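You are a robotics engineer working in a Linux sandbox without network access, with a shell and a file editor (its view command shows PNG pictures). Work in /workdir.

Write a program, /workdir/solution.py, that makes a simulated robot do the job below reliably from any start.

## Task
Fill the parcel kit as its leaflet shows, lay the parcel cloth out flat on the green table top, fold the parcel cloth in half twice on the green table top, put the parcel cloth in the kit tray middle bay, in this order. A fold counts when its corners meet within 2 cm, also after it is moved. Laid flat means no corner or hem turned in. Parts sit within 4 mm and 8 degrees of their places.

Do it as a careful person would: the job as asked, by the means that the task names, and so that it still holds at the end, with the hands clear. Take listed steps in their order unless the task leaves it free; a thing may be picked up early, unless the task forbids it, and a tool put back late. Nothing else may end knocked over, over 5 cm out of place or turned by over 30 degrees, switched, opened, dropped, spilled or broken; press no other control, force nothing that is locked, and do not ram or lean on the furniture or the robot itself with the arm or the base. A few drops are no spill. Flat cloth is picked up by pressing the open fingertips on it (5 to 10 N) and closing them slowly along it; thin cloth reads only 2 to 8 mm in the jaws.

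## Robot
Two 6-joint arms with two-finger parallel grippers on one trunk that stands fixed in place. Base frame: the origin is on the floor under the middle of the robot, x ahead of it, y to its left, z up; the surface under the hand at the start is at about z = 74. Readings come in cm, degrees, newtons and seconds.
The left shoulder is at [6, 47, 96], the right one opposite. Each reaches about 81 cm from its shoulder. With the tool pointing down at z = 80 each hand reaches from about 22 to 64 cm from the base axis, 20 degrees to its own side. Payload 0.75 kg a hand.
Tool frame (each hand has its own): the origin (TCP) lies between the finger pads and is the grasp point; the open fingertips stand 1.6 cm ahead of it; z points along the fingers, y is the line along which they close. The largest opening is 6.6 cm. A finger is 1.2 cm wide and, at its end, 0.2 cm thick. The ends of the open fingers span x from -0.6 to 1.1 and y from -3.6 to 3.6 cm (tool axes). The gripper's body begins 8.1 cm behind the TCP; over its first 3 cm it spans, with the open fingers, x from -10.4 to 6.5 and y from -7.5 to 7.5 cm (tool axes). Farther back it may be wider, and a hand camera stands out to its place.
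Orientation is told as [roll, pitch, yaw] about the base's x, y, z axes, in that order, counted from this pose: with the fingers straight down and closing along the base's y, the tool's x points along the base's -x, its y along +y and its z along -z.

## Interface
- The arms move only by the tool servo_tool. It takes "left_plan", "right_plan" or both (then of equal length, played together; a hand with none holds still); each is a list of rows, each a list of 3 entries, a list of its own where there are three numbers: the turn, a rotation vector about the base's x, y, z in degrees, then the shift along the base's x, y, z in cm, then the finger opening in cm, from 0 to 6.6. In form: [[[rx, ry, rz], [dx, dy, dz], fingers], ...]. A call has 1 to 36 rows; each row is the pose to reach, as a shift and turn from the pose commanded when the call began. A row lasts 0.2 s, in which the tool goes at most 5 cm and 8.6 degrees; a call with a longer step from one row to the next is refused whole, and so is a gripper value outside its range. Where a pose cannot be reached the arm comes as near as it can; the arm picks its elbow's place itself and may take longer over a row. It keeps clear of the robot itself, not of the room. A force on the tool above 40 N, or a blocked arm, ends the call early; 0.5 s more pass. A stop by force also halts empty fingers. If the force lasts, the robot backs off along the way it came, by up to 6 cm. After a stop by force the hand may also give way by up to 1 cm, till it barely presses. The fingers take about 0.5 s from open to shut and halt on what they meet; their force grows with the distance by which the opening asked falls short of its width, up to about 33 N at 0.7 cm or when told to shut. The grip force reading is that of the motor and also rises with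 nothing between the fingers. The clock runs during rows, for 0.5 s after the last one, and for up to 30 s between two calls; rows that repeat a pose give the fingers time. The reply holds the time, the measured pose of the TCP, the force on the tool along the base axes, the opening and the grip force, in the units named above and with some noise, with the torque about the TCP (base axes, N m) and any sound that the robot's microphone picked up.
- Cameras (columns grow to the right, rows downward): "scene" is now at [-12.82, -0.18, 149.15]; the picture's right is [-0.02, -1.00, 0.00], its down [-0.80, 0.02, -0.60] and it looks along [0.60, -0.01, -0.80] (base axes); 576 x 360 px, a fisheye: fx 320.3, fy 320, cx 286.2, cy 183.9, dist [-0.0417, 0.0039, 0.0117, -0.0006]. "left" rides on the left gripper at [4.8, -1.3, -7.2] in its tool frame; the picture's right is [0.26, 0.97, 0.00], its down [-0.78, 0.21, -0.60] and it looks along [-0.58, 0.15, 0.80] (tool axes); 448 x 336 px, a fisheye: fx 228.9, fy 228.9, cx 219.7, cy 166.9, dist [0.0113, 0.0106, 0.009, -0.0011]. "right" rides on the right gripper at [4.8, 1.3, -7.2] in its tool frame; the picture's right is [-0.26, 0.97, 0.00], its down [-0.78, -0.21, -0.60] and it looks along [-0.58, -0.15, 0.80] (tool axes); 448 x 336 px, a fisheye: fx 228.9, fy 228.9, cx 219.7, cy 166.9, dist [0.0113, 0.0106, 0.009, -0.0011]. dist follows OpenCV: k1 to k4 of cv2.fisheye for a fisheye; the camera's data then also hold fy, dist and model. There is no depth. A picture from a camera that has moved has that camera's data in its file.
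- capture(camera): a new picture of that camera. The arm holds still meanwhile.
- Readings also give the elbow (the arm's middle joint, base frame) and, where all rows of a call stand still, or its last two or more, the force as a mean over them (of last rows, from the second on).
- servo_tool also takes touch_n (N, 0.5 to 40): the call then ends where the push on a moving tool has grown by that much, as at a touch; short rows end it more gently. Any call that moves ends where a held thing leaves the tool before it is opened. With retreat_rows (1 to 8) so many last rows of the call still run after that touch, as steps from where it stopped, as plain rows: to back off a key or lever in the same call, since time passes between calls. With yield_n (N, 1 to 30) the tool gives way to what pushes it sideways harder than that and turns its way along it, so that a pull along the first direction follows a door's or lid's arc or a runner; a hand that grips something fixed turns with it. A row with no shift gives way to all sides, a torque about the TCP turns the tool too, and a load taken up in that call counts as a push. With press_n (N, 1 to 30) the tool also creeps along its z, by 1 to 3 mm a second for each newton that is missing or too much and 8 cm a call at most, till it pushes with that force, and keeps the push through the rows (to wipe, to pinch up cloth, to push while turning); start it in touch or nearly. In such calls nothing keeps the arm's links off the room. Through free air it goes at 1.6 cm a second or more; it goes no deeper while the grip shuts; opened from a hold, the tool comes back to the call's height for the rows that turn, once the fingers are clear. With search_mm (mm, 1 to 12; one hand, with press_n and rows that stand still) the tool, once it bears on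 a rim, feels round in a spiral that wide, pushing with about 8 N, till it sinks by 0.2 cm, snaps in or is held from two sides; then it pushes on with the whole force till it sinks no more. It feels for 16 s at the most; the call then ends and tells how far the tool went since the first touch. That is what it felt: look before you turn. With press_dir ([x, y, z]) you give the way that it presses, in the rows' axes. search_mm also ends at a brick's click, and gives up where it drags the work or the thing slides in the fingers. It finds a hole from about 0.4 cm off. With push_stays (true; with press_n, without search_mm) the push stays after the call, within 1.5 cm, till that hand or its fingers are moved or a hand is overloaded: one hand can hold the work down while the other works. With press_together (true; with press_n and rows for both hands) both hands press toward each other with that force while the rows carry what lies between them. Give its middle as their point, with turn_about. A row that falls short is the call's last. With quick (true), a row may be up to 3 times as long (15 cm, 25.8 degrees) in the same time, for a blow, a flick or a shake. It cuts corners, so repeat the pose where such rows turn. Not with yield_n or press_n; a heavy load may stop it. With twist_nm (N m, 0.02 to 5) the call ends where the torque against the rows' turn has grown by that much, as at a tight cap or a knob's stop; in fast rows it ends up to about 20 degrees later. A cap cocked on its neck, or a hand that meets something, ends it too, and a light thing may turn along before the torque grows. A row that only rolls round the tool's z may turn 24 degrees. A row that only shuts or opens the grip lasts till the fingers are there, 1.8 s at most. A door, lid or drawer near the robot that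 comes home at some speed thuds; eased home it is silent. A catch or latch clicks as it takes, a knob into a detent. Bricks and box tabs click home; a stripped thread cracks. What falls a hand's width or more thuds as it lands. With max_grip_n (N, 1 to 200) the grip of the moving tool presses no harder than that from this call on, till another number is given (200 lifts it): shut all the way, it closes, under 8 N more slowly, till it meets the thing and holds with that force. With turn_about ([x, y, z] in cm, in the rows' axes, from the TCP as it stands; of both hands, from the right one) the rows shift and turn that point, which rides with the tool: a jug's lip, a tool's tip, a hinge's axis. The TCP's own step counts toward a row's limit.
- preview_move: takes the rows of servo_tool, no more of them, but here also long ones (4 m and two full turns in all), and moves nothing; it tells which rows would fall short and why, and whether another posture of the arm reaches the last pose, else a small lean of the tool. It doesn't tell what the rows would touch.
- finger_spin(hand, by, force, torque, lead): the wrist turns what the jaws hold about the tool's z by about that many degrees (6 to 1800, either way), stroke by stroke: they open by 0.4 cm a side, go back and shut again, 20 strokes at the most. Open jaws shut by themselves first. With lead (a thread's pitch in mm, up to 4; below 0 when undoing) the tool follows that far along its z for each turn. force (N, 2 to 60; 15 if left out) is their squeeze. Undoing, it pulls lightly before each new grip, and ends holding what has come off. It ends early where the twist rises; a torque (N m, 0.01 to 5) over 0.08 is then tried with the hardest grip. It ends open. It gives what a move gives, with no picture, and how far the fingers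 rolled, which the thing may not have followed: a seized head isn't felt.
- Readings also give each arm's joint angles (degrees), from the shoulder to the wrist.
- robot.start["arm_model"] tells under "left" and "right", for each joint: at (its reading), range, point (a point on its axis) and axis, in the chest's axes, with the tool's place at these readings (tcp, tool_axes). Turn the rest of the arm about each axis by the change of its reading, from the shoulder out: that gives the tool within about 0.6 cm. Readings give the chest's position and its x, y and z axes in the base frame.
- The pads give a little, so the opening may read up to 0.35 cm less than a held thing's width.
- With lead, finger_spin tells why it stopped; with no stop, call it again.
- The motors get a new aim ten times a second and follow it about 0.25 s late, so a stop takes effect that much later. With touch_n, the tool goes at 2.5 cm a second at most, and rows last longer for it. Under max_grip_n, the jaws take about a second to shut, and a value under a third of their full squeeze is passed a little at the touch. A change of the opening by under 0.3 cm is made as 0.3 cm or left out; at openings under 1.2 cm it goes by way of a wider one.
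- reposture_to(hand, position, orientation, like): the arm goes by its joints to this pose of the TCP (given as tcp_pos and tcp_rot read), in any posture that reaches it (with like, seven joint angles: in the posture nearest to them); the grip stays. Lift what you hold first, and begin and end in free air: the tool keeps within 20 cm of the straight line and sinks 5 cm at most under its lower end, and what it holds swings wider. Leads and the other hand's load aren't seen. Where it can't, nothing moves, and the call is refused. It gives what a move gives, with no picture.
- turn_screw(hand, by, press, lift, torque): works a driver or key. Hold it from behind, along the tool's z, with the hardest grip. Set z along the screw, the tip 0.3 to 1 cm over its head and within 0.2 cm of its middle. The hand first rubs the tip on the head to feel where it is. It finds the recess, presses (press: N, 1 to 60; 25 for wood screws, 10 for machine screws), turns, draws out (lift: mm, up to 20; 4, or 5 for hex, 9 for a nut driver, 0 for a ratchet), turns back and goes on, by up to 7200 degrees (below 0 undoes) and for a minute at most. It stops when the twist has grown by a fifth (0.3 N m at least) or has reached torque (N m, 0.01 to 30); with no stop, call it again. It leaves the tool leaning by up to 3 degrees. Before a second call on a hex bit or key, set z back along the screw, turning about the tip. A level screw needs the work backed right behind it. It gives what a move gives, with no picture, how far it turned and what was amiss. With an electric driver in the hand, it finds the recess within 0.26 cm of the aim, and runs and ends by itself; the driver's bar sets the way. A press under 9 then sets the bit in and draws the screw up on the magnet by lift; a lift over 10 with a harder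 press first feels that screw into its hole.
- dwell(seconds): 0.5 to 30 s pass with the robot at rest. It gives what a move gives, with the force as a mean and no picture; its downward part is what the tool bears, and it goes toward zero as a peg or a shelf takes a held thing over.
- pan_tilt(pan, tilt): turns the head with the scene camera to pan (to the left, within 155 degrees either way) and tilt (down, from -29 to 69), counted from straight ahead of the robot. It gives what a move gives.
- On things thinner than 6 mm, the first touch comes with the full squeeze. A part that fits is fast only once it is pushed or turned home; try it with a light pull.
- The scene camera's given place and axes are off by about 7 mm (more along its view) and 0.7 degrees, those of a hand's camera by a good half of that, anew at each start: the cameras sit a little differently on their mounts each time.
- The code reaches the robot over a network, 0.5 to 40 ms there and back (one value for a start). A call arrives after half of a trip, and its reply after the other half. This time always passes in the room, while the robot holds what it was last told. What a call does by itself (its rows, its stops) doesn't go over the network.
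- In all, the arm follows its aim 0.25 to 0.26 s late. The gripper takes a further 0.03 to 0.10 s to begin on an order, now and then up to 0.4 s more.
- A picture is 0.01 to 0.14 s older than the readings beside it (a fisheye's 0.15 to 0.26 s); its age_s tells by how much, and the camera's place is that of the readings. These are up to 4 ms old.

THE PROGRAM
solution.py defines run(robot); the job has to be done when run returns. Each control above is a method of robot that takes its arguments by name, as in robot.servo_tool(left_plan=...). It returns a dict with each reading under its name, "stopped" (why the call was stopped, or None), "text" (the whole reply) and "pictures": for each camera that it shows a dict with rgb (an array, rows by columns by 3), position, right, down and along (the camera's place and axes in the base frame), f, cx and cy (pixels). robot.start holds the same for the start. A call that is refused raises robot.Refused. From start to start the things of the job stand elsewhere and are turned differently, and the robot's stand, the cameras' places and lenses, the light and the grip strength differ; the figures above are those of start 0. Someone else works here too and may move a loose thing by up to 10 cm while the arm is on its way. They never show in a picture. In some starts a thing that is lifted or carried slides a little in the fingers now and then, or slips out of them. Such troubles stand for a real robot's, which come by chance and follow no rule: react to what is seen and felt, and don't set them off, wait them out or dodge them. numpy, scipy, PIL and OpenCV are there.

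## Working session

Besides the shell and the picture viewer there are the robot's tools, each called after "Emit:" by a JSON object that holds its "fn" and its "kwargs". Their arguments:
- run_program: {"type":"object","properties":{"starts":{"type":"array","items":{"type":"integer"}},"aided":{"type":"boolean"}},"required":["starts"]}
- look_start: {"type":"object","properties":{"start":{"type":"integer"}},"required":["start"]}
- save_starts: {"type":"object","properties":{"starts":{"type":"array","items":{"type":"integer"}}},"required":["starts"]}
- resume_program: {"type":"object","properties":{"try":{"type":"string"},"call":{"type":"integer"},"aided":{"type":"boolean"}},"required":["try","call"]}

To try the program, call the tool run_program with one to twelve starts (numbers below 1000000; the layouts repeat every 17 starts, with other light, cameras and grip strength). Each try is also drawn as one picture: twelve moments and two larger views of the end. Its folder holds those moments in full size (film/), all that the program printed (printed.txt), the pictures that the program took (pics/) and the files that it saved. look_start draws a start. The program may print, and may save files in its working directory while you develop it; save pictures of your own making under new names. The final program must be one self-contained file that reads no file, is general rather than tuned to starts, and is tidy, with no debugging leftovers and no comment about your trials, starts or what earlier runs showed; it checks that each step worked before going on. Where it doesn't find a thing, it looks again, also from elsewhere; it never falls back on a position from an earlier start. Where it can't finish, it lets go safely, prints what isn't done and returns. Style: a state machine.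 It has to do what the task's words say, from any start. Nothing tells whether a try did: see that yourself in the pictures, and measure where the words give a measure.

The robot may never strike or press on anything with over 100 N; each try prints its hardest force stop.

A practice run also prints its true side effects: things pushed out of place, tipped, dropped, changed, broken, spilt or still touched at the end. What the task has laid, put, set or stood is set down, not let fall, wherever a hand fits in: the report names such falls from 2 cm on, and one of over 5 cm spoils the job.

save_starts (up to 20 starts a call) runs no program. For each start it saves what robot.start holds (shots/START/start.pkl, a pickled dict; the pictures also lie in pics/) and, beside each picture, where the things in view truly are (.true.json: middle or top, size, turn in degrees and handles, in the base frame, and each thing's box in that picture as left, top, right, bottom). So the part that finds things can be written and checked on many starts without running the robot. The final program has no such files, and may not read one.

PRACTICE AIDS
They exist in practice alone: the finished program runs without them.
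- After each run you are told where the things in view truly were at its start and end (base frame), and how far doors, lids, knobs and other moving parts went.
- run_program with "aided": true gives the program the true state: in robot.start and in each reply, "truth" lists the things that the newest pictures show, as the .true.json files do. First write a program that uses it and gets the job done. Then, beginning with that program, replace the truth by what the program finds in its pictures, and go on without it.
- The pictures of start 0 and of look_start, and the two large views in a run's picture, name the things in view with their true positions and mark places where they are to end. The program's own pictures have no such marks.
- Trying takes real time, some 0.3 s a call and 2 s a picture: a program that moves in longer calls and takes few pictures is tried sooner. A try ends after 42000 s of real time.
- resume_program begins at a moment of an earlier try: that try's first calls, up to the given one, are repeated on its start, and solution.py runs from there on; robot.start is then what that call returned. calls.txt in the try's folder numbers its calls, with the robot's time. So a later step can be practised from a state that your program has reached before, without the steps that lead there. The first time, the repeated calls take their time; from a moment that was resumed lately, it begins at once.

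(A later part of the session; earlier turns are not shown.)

```bash
cd /workdir; wc -l src/*.py; cat dev/e13.py
```

```text
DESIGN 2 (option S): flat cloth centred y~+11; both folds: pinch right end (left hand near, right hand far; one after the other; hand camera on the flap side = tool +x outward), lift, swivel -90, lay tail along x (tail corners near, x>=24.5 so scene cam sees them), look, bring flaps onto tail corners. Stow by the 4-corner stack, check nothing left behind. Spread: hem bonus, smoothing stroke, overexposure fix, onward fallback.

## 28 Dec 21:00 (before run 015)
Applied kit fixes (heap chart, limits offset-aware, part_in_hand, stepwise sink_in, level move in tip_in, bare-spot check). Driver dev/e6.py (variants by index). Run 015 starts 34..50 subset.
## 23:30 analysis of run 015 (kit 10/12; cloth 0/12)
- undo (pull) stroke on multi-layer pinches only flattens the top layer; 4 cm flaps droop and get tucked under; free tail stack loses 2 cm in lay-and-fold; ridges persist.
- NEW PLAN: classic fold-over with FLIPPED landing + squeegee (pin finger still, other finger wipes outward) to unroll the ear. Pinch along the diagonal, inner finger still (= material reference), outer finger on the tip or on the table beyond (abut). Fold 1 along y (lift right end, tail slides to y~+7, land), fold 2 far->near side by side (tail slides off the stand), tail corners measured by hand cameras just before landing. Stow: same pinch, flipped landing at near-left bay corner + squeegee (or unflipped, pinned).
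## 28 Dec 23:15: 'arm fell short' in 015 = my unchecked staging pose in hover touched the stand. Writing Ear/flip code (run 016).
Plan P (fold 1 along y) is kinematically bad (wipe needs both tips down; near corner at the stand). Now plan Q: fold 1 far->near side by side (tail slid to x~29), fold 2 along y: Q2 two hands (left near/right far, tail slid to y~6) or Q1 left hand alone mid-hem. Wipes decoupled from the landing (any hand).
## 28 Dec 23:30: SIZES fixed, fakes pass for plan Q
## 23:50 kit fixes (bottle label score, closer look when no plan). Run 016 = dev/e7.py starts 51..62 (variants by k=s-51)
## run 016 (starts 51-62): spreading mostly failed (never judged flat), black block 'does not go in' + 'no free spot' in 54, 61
## 29 Dec 01:45: 016 fold: hem between hands rolled back, leading finger in a loop dragged cloth. Building own offline cloth sim (dev/jit.py, dev/sim.py) to screen strategies.
## 29 Dec 03:00 model: one layer crease-lift best (0.4-0.8); two layers crease-lift long order 3.4-8.5, short order 2.8-7 (1.1-2.4 with bias); flipped infeasible. Plan: kit robust, spread robust, fold 1 crease-lift, fold 2 variants on real runs.
## 29 Dec 03:15 ideas: undo on a stack slips at the wrong interface (only top layer flattens); undo on bare floor should work. Candidates: (a) edge grip by flex-and-flip (inner finger pins, outer abuts and rises), (b) tip-aiming with right chirality, ridge left, (c) crease-lift with bias. Run 017 = primitive study.
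## 29 Dec 03:35 launching run 017 (dev/e8.py, starts 63-74)
## run 017 done: spreading failed in 8/12 (5 rounds); 68,69,71,72 folded
## 29 Dec 04:45 analysis of 017: stretch stopped early (absolute lag test); pair bonuses outweighed cleanliness -> diagonal traps; fetch ruins open cloth; narrow spans 'cannot carry'; tail tucks (trailing path slack at touchdown -> front-load drag).
Flipped abut fold 2: top layer's ear stands 2-3 cm and falls OUTWARD on release (aim short by ~3.5), bottom layer loops (loses 1-2 + 1.26). Lift the end where the BOTTOM layer protrudes (right end, tips near, usual face). Never print TEXT log lines.
## 29 Dec 04:50: sequential experiments from 017_start71 ck 241 (dev/e9.py, variants popped from dev/queue.json): flipped fold 2 (short aim, wipe), crease-lift fold 2 (1/2 hands), stow by abut pinch on the closed edge with heel at touchdown.
018: flip w=4.6 (extra 1.0) + wipe -> 1.4 cm. stow end (w5.5) -> 6 cm
019: fold again 1.6 (3d 2.0); stow abut along diagonal w4.8: lower layers loop, 2.0 (3d 3.1); wipe in bay drags packet. Next: pinch ACROSS the diagonal
020: fold 1.6 (3d 1.7) w/ wipe 5.0; stow ACROSS diagonal (d3.8, w6.4): 3 layers stay within 1.3, bottom layer slipped out of the jaws while hanging.
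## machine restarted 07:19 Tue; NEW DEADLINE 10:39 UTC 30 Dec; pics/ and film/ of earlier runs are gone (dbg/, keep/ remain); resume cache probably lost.
   327 src/a_base.py
   565 src/b_vision.py
    58 src/c_calib.py
   318 src/d_rig.py
   278 src/e_find.py
   160 src/e_outline.py
   558 src/f_kit.py
   366 src/g_cloth.py
   581 src/h_cloth.py
   167 src/z_job.py
  3378 total
# ---- dev: full aided run with variants
import os, time, traceback, json
def bias(job):
    A, B = [], []
    for t in job.finder.parts:
        c = [np.array(u['centre']) for u in dbg.STATE.get('truth') or [] if u['name'] == t.shape.name]
        if t.T is not None and c:
            c = min(c, key=lambda p: norm(p - t.middle))
            if norm(c - t.middle) < 2.5: A.append(c[:2]); B.append(t.middle[:2])
    if len(A) > 3:
        A, B = np.array(A), np.array(B); a, b = A - A.mean(0), B - B.mean(0)
        ang = np.degrees(np.arctan2((a[:, 0] * b[:, 1] - a[:, 1] * b[:, 0]).sum(), (a * b).sum()))
        R = turn(2, ang); dbg.BIAS[0] = pose(np.r_[B.mean(0), 0] - R @ np.r_[A.mean(0), 0], R); log('BIAS', len(A), ang, B.mean(0) - A.mean(0))
def ticket():
    "a number that no other start of this run has drawn"
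    d = '/workdir/dev/tickets/' + os.path.basename(os.getcwd())[:3]; os.makedirs(d, exist_ok=True)
    for k in range(99):
        try: os.close(os.open(f'{d}/{k}', os.O_CREAT | os.O_EXCL)); return k
        except FileExistsError: pass

TOWS = [[(-13, 7.5), (-6, 7), (0, 5.5), (4, 3.8), (6.3, 1.8)], [(-13, 7), (-8, 5.5), (-3, 2.6), (2, 1.6), (6.3, 1.6)],
        [(-13, 9), (-7, 10.5), (-1, 9.5), (4, 5), (6.3, 1.8)]]
def variant(k):
    return {'first': k % 2, 'tow': TOWS[k // 2 % 3]}
def survey(job):
    n = job.survey(); bias(job); return n
CAP = 108
def run(robot):
    job, T0 = Job(robot), time.time()
    V = variant(ticket()); dbg.V.update({'quick': 1, 'keep': 1, 'go on': 1, 'trace': 1, 'veto': 3} | V); log('XP VARIANT', V)
    def wrap_state(name, f):
        def g(job):
            late = (time.time() - T0) / 60 - CAP
            if late > 0 and name not in ('finish', 'check', 'stow') or name == 'spread' and late > -22 or name in ('pull', 'untuck') and late > -12:
                log('TIME UP'); dbg.status('end'); return 'done'
            try:
                n = f(job); log('did', name, 'min', (time.time() - T0) / 60)
                return n
            except Retry:
                if name == 'check': log('XP failed', traceback.format_exc()[-200:]); return 'finish'
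                raise
            except Exception as e:
                log('EXCEPTION', traceback.format_exc()); raise Retry('EXCEPTION ' + repr(e)[:80])
        return g
    Job.STATES = {k: wrap_state(k, f) for k, f in (Job.STATES | {'survey': survey}).items()}
    Job.PATIENCE = {'kit': 14, 'cloth': 46}; job.run(); log('REAL MIN', (time.time() - T0) / 60, 'cpu', time.process_time())
```

```bash
cd /workdir; cat src/f_kit.py
```

```text
# ---------------------------------------------------------------- filling the kit

class Slot:
    """A place for a shape in a host, whose top is the rim of that place."""

    def __init__(self, shape, host, place):
        self.shape, self.host, self.place, self.thing = shape, host, place, None
        self.spins = np.arange(0, 360, 180 if isinstance(shape, Block) else 90 if shape.sides == 4 else 15)

    @property
    def T(self):
        return self.host.T @ pose(self.place)


def wide(shape):
    return min(OPEN, shape.width + 2.2)


def holds(arm, shape):
    return -shape.give < arm.width - shape.width < 0.35


def grasps(shape, T):
    """Tool poses that hold a shape lying or standing at T, their costs, and a label for how it sits in the hand."""
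    if isinstance(shape, Block):
        along, yaw, pitch = mesh(np.arange(-8, 9, 2), (0, 180), (-40, -25, -12, 0, 12, 25, 35)).T
        poses = pose(along[:, None] * X, tool(yaw, pitch))
        poses[:, 2, 3] = (-1.1 if T[2, 3] > shape.top + 0.2 else -1.7) - lowest_tip(poses)
        return T @ poses, np.abs(along) / 3 + np.abs(pitch - 5) / 40, np.arange(len(poses))
    if T[2, 2] > 0.9:
        yaws = heading(T[:, 0]) + np.arange(0, 360, 90 if shape.sides == 4 else 15)
        yaw, pitch = mesh(yaws, (-75, -60, -52, -45, -37, -30, -15, 0, 15, 30, 45)).T
        poses = pose(apply(T, shape.grip * Z), tool(yaw, pitch)) @ pose((-0.2, 0, -0.3))
        return poses, (pitch / 30) ** 2 + 0.3 * (pitch < 0) + 2.5 * (pitch > 20), pitch
    height, yaw, pitch, roll = mesh((shape.grip - 0.7, shape.length / 2 + 0.5), heading(T[:, 2]) + np.array([0, 180]),
                                    (-60, -45, -35, -20, 0, 20, 35), (0, -12, 12, -24, 24)).T
    poses = pose(apply(T, height[:, None] * Z), tool(yaw, 0, roll) @ turn(1, pitch)) @ pose((-0.2, 0, -0.7))
    surface = T[2, 3] - shape.profile[0, 1]
    sunk = np.maximum(0, surface + 0.25 - lowest_tip(poses, 0.8 * wide(shape)))
    poses[:, :3, 3] += sunk[:, None] * (Z + np.tan(np.radians(roll))[:, None] * -turn(2, yaw)[..., 1])
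    costs = np.abs(pitch) / 90 + (shape.grip - height) / 8 + (roll / 12) ** 2
    return poses, costs, 1000 * height + yaw + pitch / 1000


def gripped(shape, held):
    """The pose in the hand once the fingers have squared it up."""
    axis = held[:3, 0 if isinstance(shape, Block) else 2]
    R = swing(axis, unit(axis * (1, 0, 1))) @ held[:3, :3]
    if isinstance(shape, Block):
        R = swing(R[:, 1], np.sign(R[1, 1]) * Y) @ R
    elif shape.sides == 4:
        R = R @ turn(2, wrap(heading(R[1]), 90))
    return pose(pos(held) * (1, 0, 1), R)


def carried(shape, before, after):
    """The level move that takes a shape from one pose to the other, or None if it is a large one."""
    if abs(before[2, 2] - after[2, 2]) > 0.3 or abs(before[2, 3] - after[2, 3]) > 0.6:
        return None
    if isinstance(shape, Block):
        centre, spin = np.zeros(3), wrap(heading(after[:, 0]) - heading(before[:, 0]), 180)
    elif before[2, 2] < 0.9:
        centre = shape.length / 2 * Z
        spin = wrap(heading(after[:, 2]) - heading(before[:, 2]), 180 if shape.reversible else 360)
    else:
        centre, spin = np.zeros(3), wrap(heading(after[:, 0]) - heading(before[:, 0]), 90) * (shape.sides == 4)
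    a, b = apply(before, centre), apply(after, centre)
    return pose(b, turn(2, spin)) @ pose(-a) if norm(b - a) < 1.5 and abs(spin) < 20 else None


class Kit:
    """Takes the blocks and parts and seats them, in the leaflet's order."""

    def __init__(self, rig, finder):
        self.rig, self.finder = rig, finder
        self.shunned = []
        self.slots = [Slot(shape, finder.tray, (0, side * TRAY.SIDE_BAY, TRAY.FLOOR + 4))
                      for shape, side in ((BLACK, 1), (PINK, -1))]
        for shape, block, holes in ((REEL, finder.black, (0, 3)), (BOTTLE, finder.black, (1, 2)),
                                    (CANDLE, finder.pink, (0, 4)), (WAX, finder.pink, (1, 3)), (SEAL, finder.pink, (2,))):
            self.slots += [Slot(shape, block, (block.shape.holes[k][0], 0, -4)) for k in holes]

    @property
    def slot(self):
        return next((slot for slot in self.slots if not slot.thing), None)

    # ------------------------------------------------------------ planning

    def picks(self, arm, thing):
        """The best (cost, tool pose, pose in the hand) for each way to hold the thing, cheapest first."""
        shape, best = thing.shape, {}
        variants = [thing.T]
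        if not thing.standing and shape.reversible:
            variants.append(thing.T @ pose(shape.length * Z, turn(0, 180)))
        for k, T in enumerate(variants):
            poses, costs, labels = grasps(shape, T)
            costs = costs + self.rig.effort(arm, poses, backed(poses, 7), wide(shape), [thing])
            for n in np.argsort(costs)[:np.isfinite(costs).sum()]:
                if (k, labels[n]) not in best:
                    best[k, labels[n]] = costs[n], poses[n], gripped(shape, inv(poses[n]) @ T)
        return sorted(best.values(), key=lambda entry: entry[0])

    def seat_pose(self, held, spins):
        poses = self.slot.T @ pose(R=turn(2, spins)) @ inv(held)
        poses[..., 2, 3] += np.maximum(0.05, self.slot.host.T[2, 3] + 0.25 - lowest_tip(poses))
        return poses

    def seating(self, helds):
        """For each pose in the right hand, the cost and the spin of the best way to seat it."""
        slot = self.slot
        poses = self.seat_pose(np.array(helds)[:, None], slot.spins).reshape(-1, 4, 4)
        costs = self.rig.effort(self.rig.right, poses, shifted(poses, 7 * Z), min(OPEN, slot.shape.width + 1.0),
                            [slot.host, self.finder.tray])
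        costs = (costs + 20 * (poses[:, 2, 2] > -0.75)).reshape(len(helds), -1)
        return costs.min(1), slot.spins[costs.argmin(1)]

    def free_spots(self, thing):
        """Spots on the table for a thing, their costs and the room around them, best first."""
        finder = self.finder
        spots = mesh(np.arange(24, 58, 1.5), np.arange(-45, 45, 1.5))
        others = [t for t in self.rig.things if t.T is not None and t is not thing]
        room = np.min([t.distance(on_table(spots, 1.0)) - 1.5 * (t is finder.cloth) for t in others]
                      + [norm(spots - spot) - 2 for spot in self.shunned]
                      + [TRAY.beside(finder.tray.T, spots), spots[:, 0] - finder.front + 3], 0)
        reach = norm(spots - self.rig.right.shoulder[:2])
        costs = (np.maximum(0, reach - 55) / 4 + 3 * (reach > 68) + np.maximum(0, 7 - room) ** 2 / 8
                 + np.maximum(0, 29 - spots[:, 0]) / 6 + norm(spots - thing.middle[:2]) / 100)
        if thing.shape is not self.slot.shape:
            costs += 5 * (norm(spots - thing.middle[:2]) < 10)
        order = np.argsort(np.where(room > 2.8, costs, np.inf))[:(room > 2.8).sum()]
        return spots[order], costs[order], room[order]

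    def staging(self, arm, thing, held, free):
        """The cost and the thing's pose for the best free spot from which the right hand can take it."""
        shape, (spots, costs, room) = thing.shape, free
        postures = [(0, 2.8, pose(4 * Z))] if isinstance(shape, Block) else [
            (0, 2.8, np.eye(4)), (8, 6.5, shifted(shape.lying((0, 0), 0), -TABLE * Z))]
        for extra, need, posture in postures:
            grasp = posture @ inv(held)
            if grasp[2, 2] > -0.2 or lowest_tip(grasp) < -0.4:
                continue
            roomy = np.flatnonzero(room > need)
            for batch in (roomy[:12], roomy[12:80:2], roomy[80::4]):
                index, spins = mesh(batch, np.arange(0, 360, 15)).T
                places = pose(on_table(spots[index]), turn(2, spins))
                able = np.flatnonzero(arm.ik(places @ grasp)[1] > 4)
                if isinstance(shape, Block):
                    able = able[self.finder.vacant(apply(places[able] @ posture, shape.skin)[..., :2], thing)]
                able = able[::1 + len(able) // 150]
                poses = places[able] @ grasp
                total = costs[index[able]] + self.rig.effort(arm, poses, backed(poses, 7), wide(shape), [thing])
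                if np.isfinite(total).any():
                    return extra + total.min(), places[able[total.argmin()]] @ posture
        return np.inf, None

    def handover(self, block, left_ways):
        """The best (cost, left way, block's pose in the air, pose in the right hand) for passing a block on."""
        left, right = self.rig.arms
        poses, costs, _ = grasps(block.shape, np.eye(4))
        costs = costs + self.seating(inv(poses))[0]
        x, y, z, yaw = mesh((33, 29, 38), (0, -5, 5), (93, 97), np.arange(0, 360, 22.5)).T
        stages = pose(np.c_[x, y, z], turn(2, yaw))
        takers = [(costs[k], poses[k], right.hand(poses[k]), right.ik(stages @ poses[k])[1] > 1)
                  for k in np.argsort(costs)[:np.isfinite(costs).sum()]]
        givers = [(way, left.hand(inv(way[2])), left.ik(stages @ inv(way[2]))[1] > 1) for way in left_ways]
        pairs = sorted(itertools.product(givers, takers), key=lambda pair: pair[0][0][0] + pair[1][0])
        for (way, left_hand, left_able), (cost, taking, right_hand, right_able) in pairs:
            giving, near = inv(way[2]), stages[left_able & right_able]
            if not len(near) or norm(pos(giving) - pos(taking)) < 5 or apart(left_hand, right_hand) < 2.5:
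                continue
            efforts = sum(self.rig.effort(arm, near @ T, backed(near @ T, 8), OPEN, [block])
                          for arm, T in ((left, giving), (right, taking)))
            for k in np.argsort(efforts)[:4]:
                if np.isfinite(efforts[k]) and apart(left.balls(near[k] @ giving, OPEN),
                                                     right.balls(near[k] @ taking, OPEN)) > 2.2:
                    return way[0] + cost + efforts[k], way, near[k], inv(taking)
        return np.inf, None, None, None

    def plan(self, thing):
        """The cheapest (cost, arm, tool pose, next state) with which to take a thing."""
        left, right = self.rig.arms
        wanted = thing.shape is self.slot.shape
        detour = 4 * thing.standing + 6 * thing.handled
        ways = {right: self.picks(right, thing)}
        plans = [(np.inf, None, None, None)]
        if wanted and thing.standing and ways[right]:
            extras = self.seating([held for _, _, held in ways[right]])[0]
            plans += [(cost + extra, right, T, "seat") for (cost, T, _), extra in zip(ways[right], extras)]
        best = min(plans, key=lambda p: p[0])
        if best[0] < max(detour, 1):
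            return best
        ways[left] = self.picks(left, thing)
        if wanted and isinstance(thing.shape, Block):
            cost, way, _, _ = self.handover(thing, ways[left])
            if cost + 2 < best[0]:
                best = (cost + 2, left, way[1], "pass on")
            detour += 20
        free = self.free_spots(thing)
        for cost, T, held, arm in sorted((way + (arm,) for arm in ways for way in ways[arm]), key=lambda w: w[0])[:40]:
            if cost + detour + 0.5 < best[0]:
                total = cost + detour + self.staging(arm, thing, held, free)[0]
                best = min(best, (total, arm, T, "set down"), key=lambda p: p[0])
        return best

    def options(self):
        """The things for the next slot, then the same after a closer look, then those that stand in their way."""
        rig, finder = self.rig, self.finder
        loose = [t for t in finder.loose([finder.black, finder.pink] + finder.parts) if t.T is not None]
        wanted = sorted((t for t in loose if t.shape is self.slot.shape),
                        key=lambda t: norm(t.middle - rig.right.shoulder) + 30 * (not t.standing))
        if not wanted:
            raise Retry(f"no {self.slot.shape.name} is in sight")
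        yield from wanted
        for thing in wanted:
            arm = min(rig.arms, key=lambda arm: norm(arm.shoulder - thing.middle))
            goal = rig.viewpoint(arm, thing.middle, 24, pitches=(-15, 0, -30, 15, -45))
            if goal is not None:
                rig.park(rig.other(arm))
                arm.grip = OPEN
                rig.go(arm, goal)
                self.spot(arm, thing)
                yield thing
        yield from sorted((t for t in loose if t not in wanted), key=lambda t: t.distance(wanted[0].middle))[:3]

    def choose(self):
        """The thing to take next, and its plan."""
        for thing in self.options():
            plan = self.plan(thing)
            log('plan', thing.shape.name, thing.T, plan[0], plan[1] and plan[1].name, plan[2:])  # DBG
            if plan[1]:
                return thing, plan
        raise Retry(f"no hand can get at the {self.slot.shape.name}")

    # ------------------------------------------------------------ taking

    def spot(self, arm, thing):
        """Measures with this hand's camera where a thing on the table is now."""
        finder, view = self.finder, self.rig.picture(arm)
        before = thing.T  # DBG
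        if not (finder.track(thing, [view]) if isinstance(thing.shape, Part) else finder.find_block(thing, view)):
            snap('lost', view, [(thing.shape, before)])  # DBG
            finder.lose(thing)
            raise Retry(f"the {thing.shape.name} is not where it was")
        log('spot', thing.shape.name, thing.T, pos(thing.T) - pos(before), dbg.truth(thing)); snap('spot', view, [(thing.shape, thing.T)])  # DBG
        finder.refresh(view)

    def take(self):
        """Picks up the next thing; tells what is to be done with it."""
        rig = self.rig
        thing, (_, arm, grasp, errand) = self.choose()
        shape = thing.shape
        rig.park(rig.other(arm))
        arm.grip = wide(shape)
        rig.go(arm, backed(grasp, 7))
        for _ in range(3):
            before = thing.T
            self.spot(arm, thing)
            change = carried(shape, before, thing.T)
            if change is None:
                return "take"
            grasp = change @ grasp
            if norm(apply(change, thing.middle) - thing.middle) < 0.6:
                break
        if not np.isfinite(self.rig.effort(arm, grasp[None], backed(grasp, 4)[None], wide(shape), [thing])[0]):
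            return "take"
        rig.slide(arm, backed(grasp, 4), grasp, step=2.0)
        self.grip(arm, thing)
        rig.slide(arm, shifted(arm.tcp, 5 * Z), step=2.0)
        self.inspect(arm)
        return errand

    def grip(self, arm, thing):
        self.rig.fingers({arm: 0}, thing.shape.squeeze)
        log('grip', thing.shape.name, arm.width, thing.shape.width, arm.force)  # DBG
        if not holds(arm, thing.shape):
            width = arm.width
            self.let_go(arm, wide(thing.shape))
            if isinstance(thing.shape, Part):
                self.finder.lose(thing)
            raise Retry(f"the fingers shut to {width} cm, not on the {thing.shape.name}")
        T = thing.T
< truncated lines 282-288 >
...{arm: opening})
        arm.load = None
        self.rig.slide(arm, backed(arm.tcp, away), step=2.0)

    @staticmethod
    def block_in_hand(arm, view):
        """The best fit of the held block, and whether it shows that the block has slid."""
        shape, tcp = arm.load.shape.squashed(arm.width), arm.tcp
        starts = [tcp @ pose((x, 0, z), turn(1, tilt)) @ arm.taken
                  for x, z, tilt in ((0, 0, 0), (0, 0.6, 0), (0, 0, 6), (0, 0, -6), (0.7, 0, 0), (-0.7, 0, 0))]
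        firm = Fit([view], shape, starts[0], (1, 1, 1, 0.2, 0.1, 0.1), (5, 3, 2), tcp, 1.0)
        loose = max((Fit([view], shape, start, (2, 4, 1.5, 0.5, 0.15, 0.4), (8, 5, 3, 2), tcp) for start in starts),
                    key=lambda fit: fit.count)
        log('inspect', shape.name, [(f.count, round(f.quality, 2), (pos(f.T) - pos(starts[0])) @ tcp[:3, :3], rotvec(f.T[:3, :3] @ starts[0][:3, :3].T) @ tcp[:3, :3]) for f in (firm, loose)])  # DBG
        return (loose, True) if loose.quality > max(0.35, firm.quality + 0.075) else (firm, False)

    @staticmethod
    def part_in_hand(arm, view):
        """The best fit of the held part, and whether it shows that the part has slid."""
        shape, tcp = arm.load.shape, arm.tcp
        T, middle, spin = tcp @ arm.taken, shape.length / 2 * Z, 3 if shape.sides == 4 else 0.01
        frame = pose(pos(tcp), np.array([np.cross(tcp[:3, 1], T[:3, 2]), tcp[:3, 1], T[:3, 2]]).T)
        x, z, tilt = mesh(np.linspace(-1.2, 1.2, 9), np.linspace(-3, 2, 15), np.linspace(-36, 36, 19)).T
        poses = tcp @ pose(np.c_[x, 0 * x, z], turn(1, tilt)) @ arm.taken
        scores = shape.rate([view], poses) - 0.02 * (np.abs(x) + np.abs(z) + np.abs(tilt) / 15)
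        starts = [T]
        for _ in range(4):
            k = scores.argmax()
            starts.append(poses[k])
            scores[(np.abs(z - z[k]) < 0.8) & (np.abs(tilt - tilt[k]) < 9)] = -np.inf

        def value(fit):
            change = norm(apply(fit.T, middle) - apply(T, middle)) + norm(rotvec(fit.T[:3, :3] @ T[:3, :3].T)) / 10
            return fit.quality + 0.3 * shape.rate([view], fit.T[None])[0] - 0.03 * change

        firm = Fit([view], shape, T, (0.7, 1.0, spin, 0.12, 0.1, 0.03), (7, 4, 2), frame)
        loose = max((Fit([view], shape, start, (0.7, 4, spin, 0.25, 0.1, 0.5), (8, 5, 3, 2), frame) for start in starts),
                    key=value)
        log('inspect', shape.name, [(f.count, round(f.quality, 2), value(f), (pos(f.T) - pos(T)) @ tcp[:3, :3], rotvec(f.T[:3, :3] @ T[:3, :3].T) @ tcp[:3, :3]) for f in (firm, loose)])  # DBG
        return (loose, True) if loose.quality > 0.33 and value(loose) > value(firm) + 0.25 else (firm, False)

    def inspect(self, arm):
        """Measures how the load sits in the fingers; gives the view, with the load hidden."""
        thing, tcp = arm.load, arm.tcp
        if not holds(arm, thing.shape):
            raise Retry(f"the {thing.shape.name} has left the fingers")
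        view = self.rig.picture(arm)
        T = tcp @ arm.taken  # DBG
        fit, slid = (self.block_in_hand if isinstance(thing.shape, Block) else self.part_in_hand)(arm, view)
        if slid:
            arm.taken = inv(tcp) @ fit.T
        arm.held = inv(tcp) @ fit.T if fit.quality > 0.25 else arm.taken
        arm.verified, thing.T = fit.quality > 0.33, tcp @ arm.held
        log('   held', slid, dbg.truth(thing))  # DBG
        snap('inspect', view, [(thing.shape, T), (thing.shape, thing.T)]); keep('inspect%04d' % dbg.STATE['n'], (view.rgb, view.lens, view.frame, view.hidden, view.reference, tcp, T, thing.shape.name, arm.width))  # DBG
        view.hide(apply(thing.T, thing.shape.skin), 5)
        return view

    # ------------------------------------------------------------ passing on

    def pass_block(self):
        rig, (left, right) = self.rig, self.rig.arms
        block = left.load
        _, _, stage, held = self.handover(block, [(0, None, left.held)])
        if stage is None:
            raise Retry("the hands cannot meet on the block")
        rig.go(left, stage @ inv(left.held))
        self.inspect(left)
        right.grip = OPEN
        rig.go(right, backed(block.T @ inv(held), 7))
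        view = rig.picture(right)
        fit = Fit([view], block.shape.squashed(left.width), block.T, (1, 1, 1, 0.3, 0.3, 0.2), (8, 5, 3, 2), trust=1.0)
        log('pass', fit.count, fit.quality, block.T, fit.T); snap('pass', view, [(block.shape.squashed(left.width), fit.T)])  # DBG
        if not holds(left, block.shape):
            raise Retry(f"the {block.shape.name} has left the fingers")
        block.T = fit.T if fit.quality > 0.35 else block.T
        grasp = block.T @ inv(held)
        rig.slide(right, backed(grasp, 3), grasp, step=1.5)
        self.grip(right, block)
        self.let_go(left, OPEN, 8)
        rig.park(left)

    def set_down(self, arm):
        rig, thing = self.rig, arm.load
        _, target = self.staging(arm, thing, arm.held, self.free_spots(thing))
        if target is None:
            raise Retry(f"no free spot for the {thing.shape.name}")
        rig.go(arm, shifted(target @ inv(arm.held), 3 * Z))
        view = self.inspect(arm)
        ground = on_table(around(Thing(thing.shape, target).middle, 2.4, 0.4))
        cloth = sample(view.share("cloth", "white", "tinted"), view.pixel(ground))[view.sees(ground)] > 0.5
        log('ground', cloth.sum(), len(cloth))  # DBG
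        if cloth.sum() > 0.3 * len(cloth) + 5:
            self.shunned.append(ground.mean(0)[:2])
            raise Retry(f"the spot for the {thing.shape.name} is not bare")
        goal = target @ inv(arm.held)
        goal = shifted(goal, max(0, TABLE + 0.1 - lowest_tip(goal)) * Z)
        rig.slide(arm, shifted(goal, 1.0 * Z), step=2.0)
        rig.slide(arm, goal, step=0.6, free=False)
        log('set down', target, pos(arm.tcp) - pos(goal), arm.force, goal)  # DBG
        thing.T = target
        thing.handled += thing.standing
        self.let_go(arm, wide(thing.shape))

    def abandon(self, arm):
        """Gets rid of the load: on a free spot, or else straight down on whatever is below."""
        try:
            self.set_down(arm)
        except Retry:
            if arm.load:
                drop = apply(arm.tcp @ arm.held, arm.load.shape.skin)[:, 2].min() - TABLE
                self.rig.follow({arm: self.rig.way(arm, [shifted(arm.tcp, -drop * Z)], 1.0)}, free=False, touch_n=6)
                self.let_go(arm, wide(arm.load.shape))

    # ------------------------------------------------------------ seating

    def sight_host(self, arm):
        """Measures the load, and the place of what it goes into; tells whether that was found at rest."""
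        host = self.slot.host
        view = self.inspect(arm)
        view.floor = host.T[2, 3] - 0.5
        for other in self.rig.things:
            if other.placed and isinstance(other.shape, Part):
                view.hide(apply(other.T, other.shape.skin * (1.15, 1.15, 1)), 2)
        fit = Fit([view], host.shape, host.T, (0.3, 0.3, 0.7, 0.2, 0.2, 0.08), (6, 4, 2))
        log('host', fit.count, fit.quality, pos(fit.T) - pos(host.T), rotvec(fit.T[:3, :3] @ host.T[:3, :3].T), dbg.truth(host)); snap('host', view, [(host.shape, fit.T)])  # DBG
        if fit.quality < 0.3:
            fit = self.finder.find_slab(host, view, 3, (0.3, 0.3, 1.5, 0.5, 0.5, 0.08), least=0.3)
        if not fit:
            raise Retry(f"the {host.shape.name} is not where it was")
        moved = norm(pos(fit.T)[:2] - pos(host.T)[:2])
        self.finder.lay(host, fit.T)
        return moved < 0.7

    def over(self, arm, spin, height):
        """The tool pose with the load's lowest point so high above the rim."""
        T = self.seat_pose(arm.held, spin)
        return shifted(T, (self.slot.host.T[2, 3] + height - apply(T @ arm.held, self.slot.shape.skin)[:, 2].min()) * Z)

    def vantage(self, arm, view, T):
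        """A tool pose near T at which the load and the fingers, as this view has them, hide little of the tray's rim."""
        tray, view = self.finder.tray, copy.copy(view)
        points, along, _ = TRAY.edges(tray.T, view.eye)
        crosswise = np.abs(along @ tray.T[:3, 1]) > 0.7
        shifts = mesh((0, -4, 4), (0, -4, 4, -7, 7), (0, 3, 6))
        poses = shifted(T, shifts)
        costs = norm(shifts) / 25 + self.rig.effort(arm, poses, poses, arm.width, [])
        gaps = np.min([self.rig.clearance(arm, shifted(poses, -share * shifts * (1, 1, 0)), loaded=True)
                       for share in (0, 0.33, 0.66)], 0)
        costs += 10 * np.maximum(0, 1.5 - gaps)
        for k, own in enumerate(poses):
            view.frame = own @ arm.mount
            seen = view.sees(points) & (norm(points - pos(self.slot.T)) < 22)
            costs[k] += 8 / (1 + seen[crosswise].sum()) + 15 / (1 + seen[~crosswise].sum())
        log('vantage', shifts[costs.argmin()], costs.min(), costs[0])  # DBG
        return poses[costs.argmin()]

    def sink_in(self, arm, spin):
        """Lowers a part straight into its hole; tells whether it went in. A stop on the rim tells where its foot is."""
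        self.rig.slide(arm, self.over(arm, spin, 0.45), step=1.5)
        self.rig.settle(arm, self.over(arm, spin, 0.45), pos(arm.held))
        if all(self.lower(arm, self.over(arm, spin, -depth)) for depth in (0.7, 1.5, 2.4)):
            return self.lower(arm, self.seat_pose(arm.held, spin), 0.8)
        depth = (self.over(arm, spin, 0) - arm.tcp)[2, 3]
        if not -0.3 < depth < 0.55:
            arm.taken = arm.held = arm.held @ pose((depth - 0.15) * Z)
        return False

    def tip_in(self, arm, spin, slack):
        """Lowers one end of a block into its bay and against the end wall, then the other.

        Tells whether both ends are then less than the slack above the rim.
        """
        rig, home = self.rig, self.slot.T @ pose(R=turn(2, spin))

        def tipped(end, past, height, tilt):
            edge = pose((end * arm.load.shape.half[0], 0, -4))
            return home @ edge @ pose((end * past, 0, height - TRAY.FLOOR), turn(1, end * tilt)) @ inv(arm.held @ edge)

        end = max((1, -1), key=lambda e: arm.ik(tipped(e, -0.7, -1.2, 6))[1])
        level = self.over(arm, spin, 0)
        level[2, 3] = arm.tcp[2, 3]
        rig.slide(arm, level, tipped(end, -0.7, 2.0, 6), tipped(end, -0.7, 0.6, 6), step=1.5)
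        rig.settle(arm, tipped(end, -0.7, 0.6, 6), pos(arm.held), 0.12)
        if not self.lower(arm, tipped(end, -0.7, -1.2, 6)):
            return False
        rig.slide(arm, tipped(end, 0.35, -1.2, 6), tipped(end, 0.35, -1.2, 0), step=0.45, free=False)
        self.lower(arm, shifted(self.seat_pose(arm.held, spin), 0.15 * end * home[:3, 0]))
        self.inspect(arm)
        feet = apply(arm.load.T, mesh((-1, 1), [0], [-2]) * arm.load.shape.half)
        log('feet', feet[:, 2] - self.slot.host.T[2, 3])  # DBG
        return feet[:, 2].max() < self.slot.host.T[2, 3] + slack

    def seat(self):
        rig, arm, slot = self.rig, self.rig.right, self.slot
        thing, block = arm.load, isinstance(slot.shape, Block)
        view = self.inspect(arm) if block else None
        (cost,), (spin,) = self.seating([arm.held])
        if not np.isfinite(cost):
            raise Retry(f"the {slot.shape.name} sits badly in the hand")
        for attempt in range(4):
            above = self.over(arm, spin, 3.0)
            if block:
                above = self.vantage(arm, view, above)
            if attempt:
                rig.slide(arm, shifted(arm.tcp, (above - arm.tcp)[2, 3] * Z), above, step=1.5)
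            else:
                rig.go(arm, above)
            steady = self.sight_host(arm)
            if attempt and not block and not arm.verified:
                raise Retry(f"the {slot.shape.name} is not seen well in the fingers")
            if steady and (self.tip_in(arm, spin, 0.3 * attempt - 0.2) if block else self.sink_in(arm, spin)):
                break
        else:
            raise Retry(f"the {slot.shape.name} does not go in")
        thing.T = slot.T @ pose(R=turn(2, spin))
        rig.fingers({arm: slot.shape.width + 1.0})
        arm.load = None
        if block:
            self.press(arm, thing)
        rig.slide(arm, shifted(arm.tcp, 6 * Z), step=2.0)
        if not self.shows(thing, rig.picture(arm)):
            if not block:
                self.finder.lose(thing)
            raise Retry(f"the {slot.shape.name} is not seen in its place")
        thing.placed, slot.thing = True, thing
        log('seated', slot.shape.name, dbg.truth(thing))  # DBG

    def lower(self, arm, goal, within=0.35):
        """Lowers the tool; tells whether it got there."""
        stopped = self.rig.follow({arm: self.rig.way(arm, [goal], 0.8)}, free=False)
        log('lower', pos(arm.tcp) - pos(goal), arm.force, arm.width)  # DBG
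        return not stopped and arm.tcp[2, 3] - goal[2, 3] < within

    def press(self, arm, block):
        """Pushes a block down with a fingertip on each side of its top."""
        touching = shifted(arm.tcp, (block.T[2, 3] - lowest_tip(arm.tcp)) * Z)
        self.rig.slide(arm, shifted(touching, 3 * Z), step=2.0)
        self.rig.fingers({arm: 4.0})
        self.lower(arm, shifted(touching, -0.3 * Z))

    def shows(self, thing, view):
        """Whether this view shows the thing in the next slot."""
        shape = thing.shape
        view.floor = self.slot.host.T[2, 3]
        if isinstance(shape, Block):
            found = self.finder.find_block(thing, view, 3)
            log('shows', found, thing.T, self.slot.T); snap('shows', view, [(shape, thing.T)])  # DBG
            return found and thing.T[2, 2] > 0.9995 and norm((pos(thing.T) - pos(self.slot.T)) * (1, 1, 3)) < 1.5
        value = shape.score(view, pos(thing.T)[None], thing.T[None, :3, 2])[0][0]
        log('shows', shape.name, value, Fit([view], shape, thing.T, (1, 1, 3, 0.15, 0.15, 0.1), (5, 3, 2)).quality); snap('shows', view, [(shape, thing.T)])  # DBG
        return value > 0.2

    def check_slot(self):
        """Looks whether a thing that was lost at the next slot sits in it after all."""
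        rig, slot, finder = self.rig, self.slot, self.finder
        thing = next((t for t in finder.loose(rig.things) if t.shape is slot.shape
                      and (t.T is None or isinstance(t.shape, Block))), None)
        last = None if thing is None else finder.trace if thing.T is None else pos(thing.T)
        if last is not None and norm((last - pos(slot.T))[:2]) < 3:
            for pitch in (0, 25):
                goal = rig.viewpoint(rig.right, pos(slot.T) + 4 * Z, 22, pitches=(pitch, pitch - 10))
                if goal is not None and not slot.thing:
                    rig.go(rig.right, goal)
                    thing.T = slot.T
                    if self.shows(thing, rig.picture(rig.right)):
                        thing.placed, slot.thing = True, thing
                    elif isinstance(thing.shape, Part):
                        thing.T = None
```

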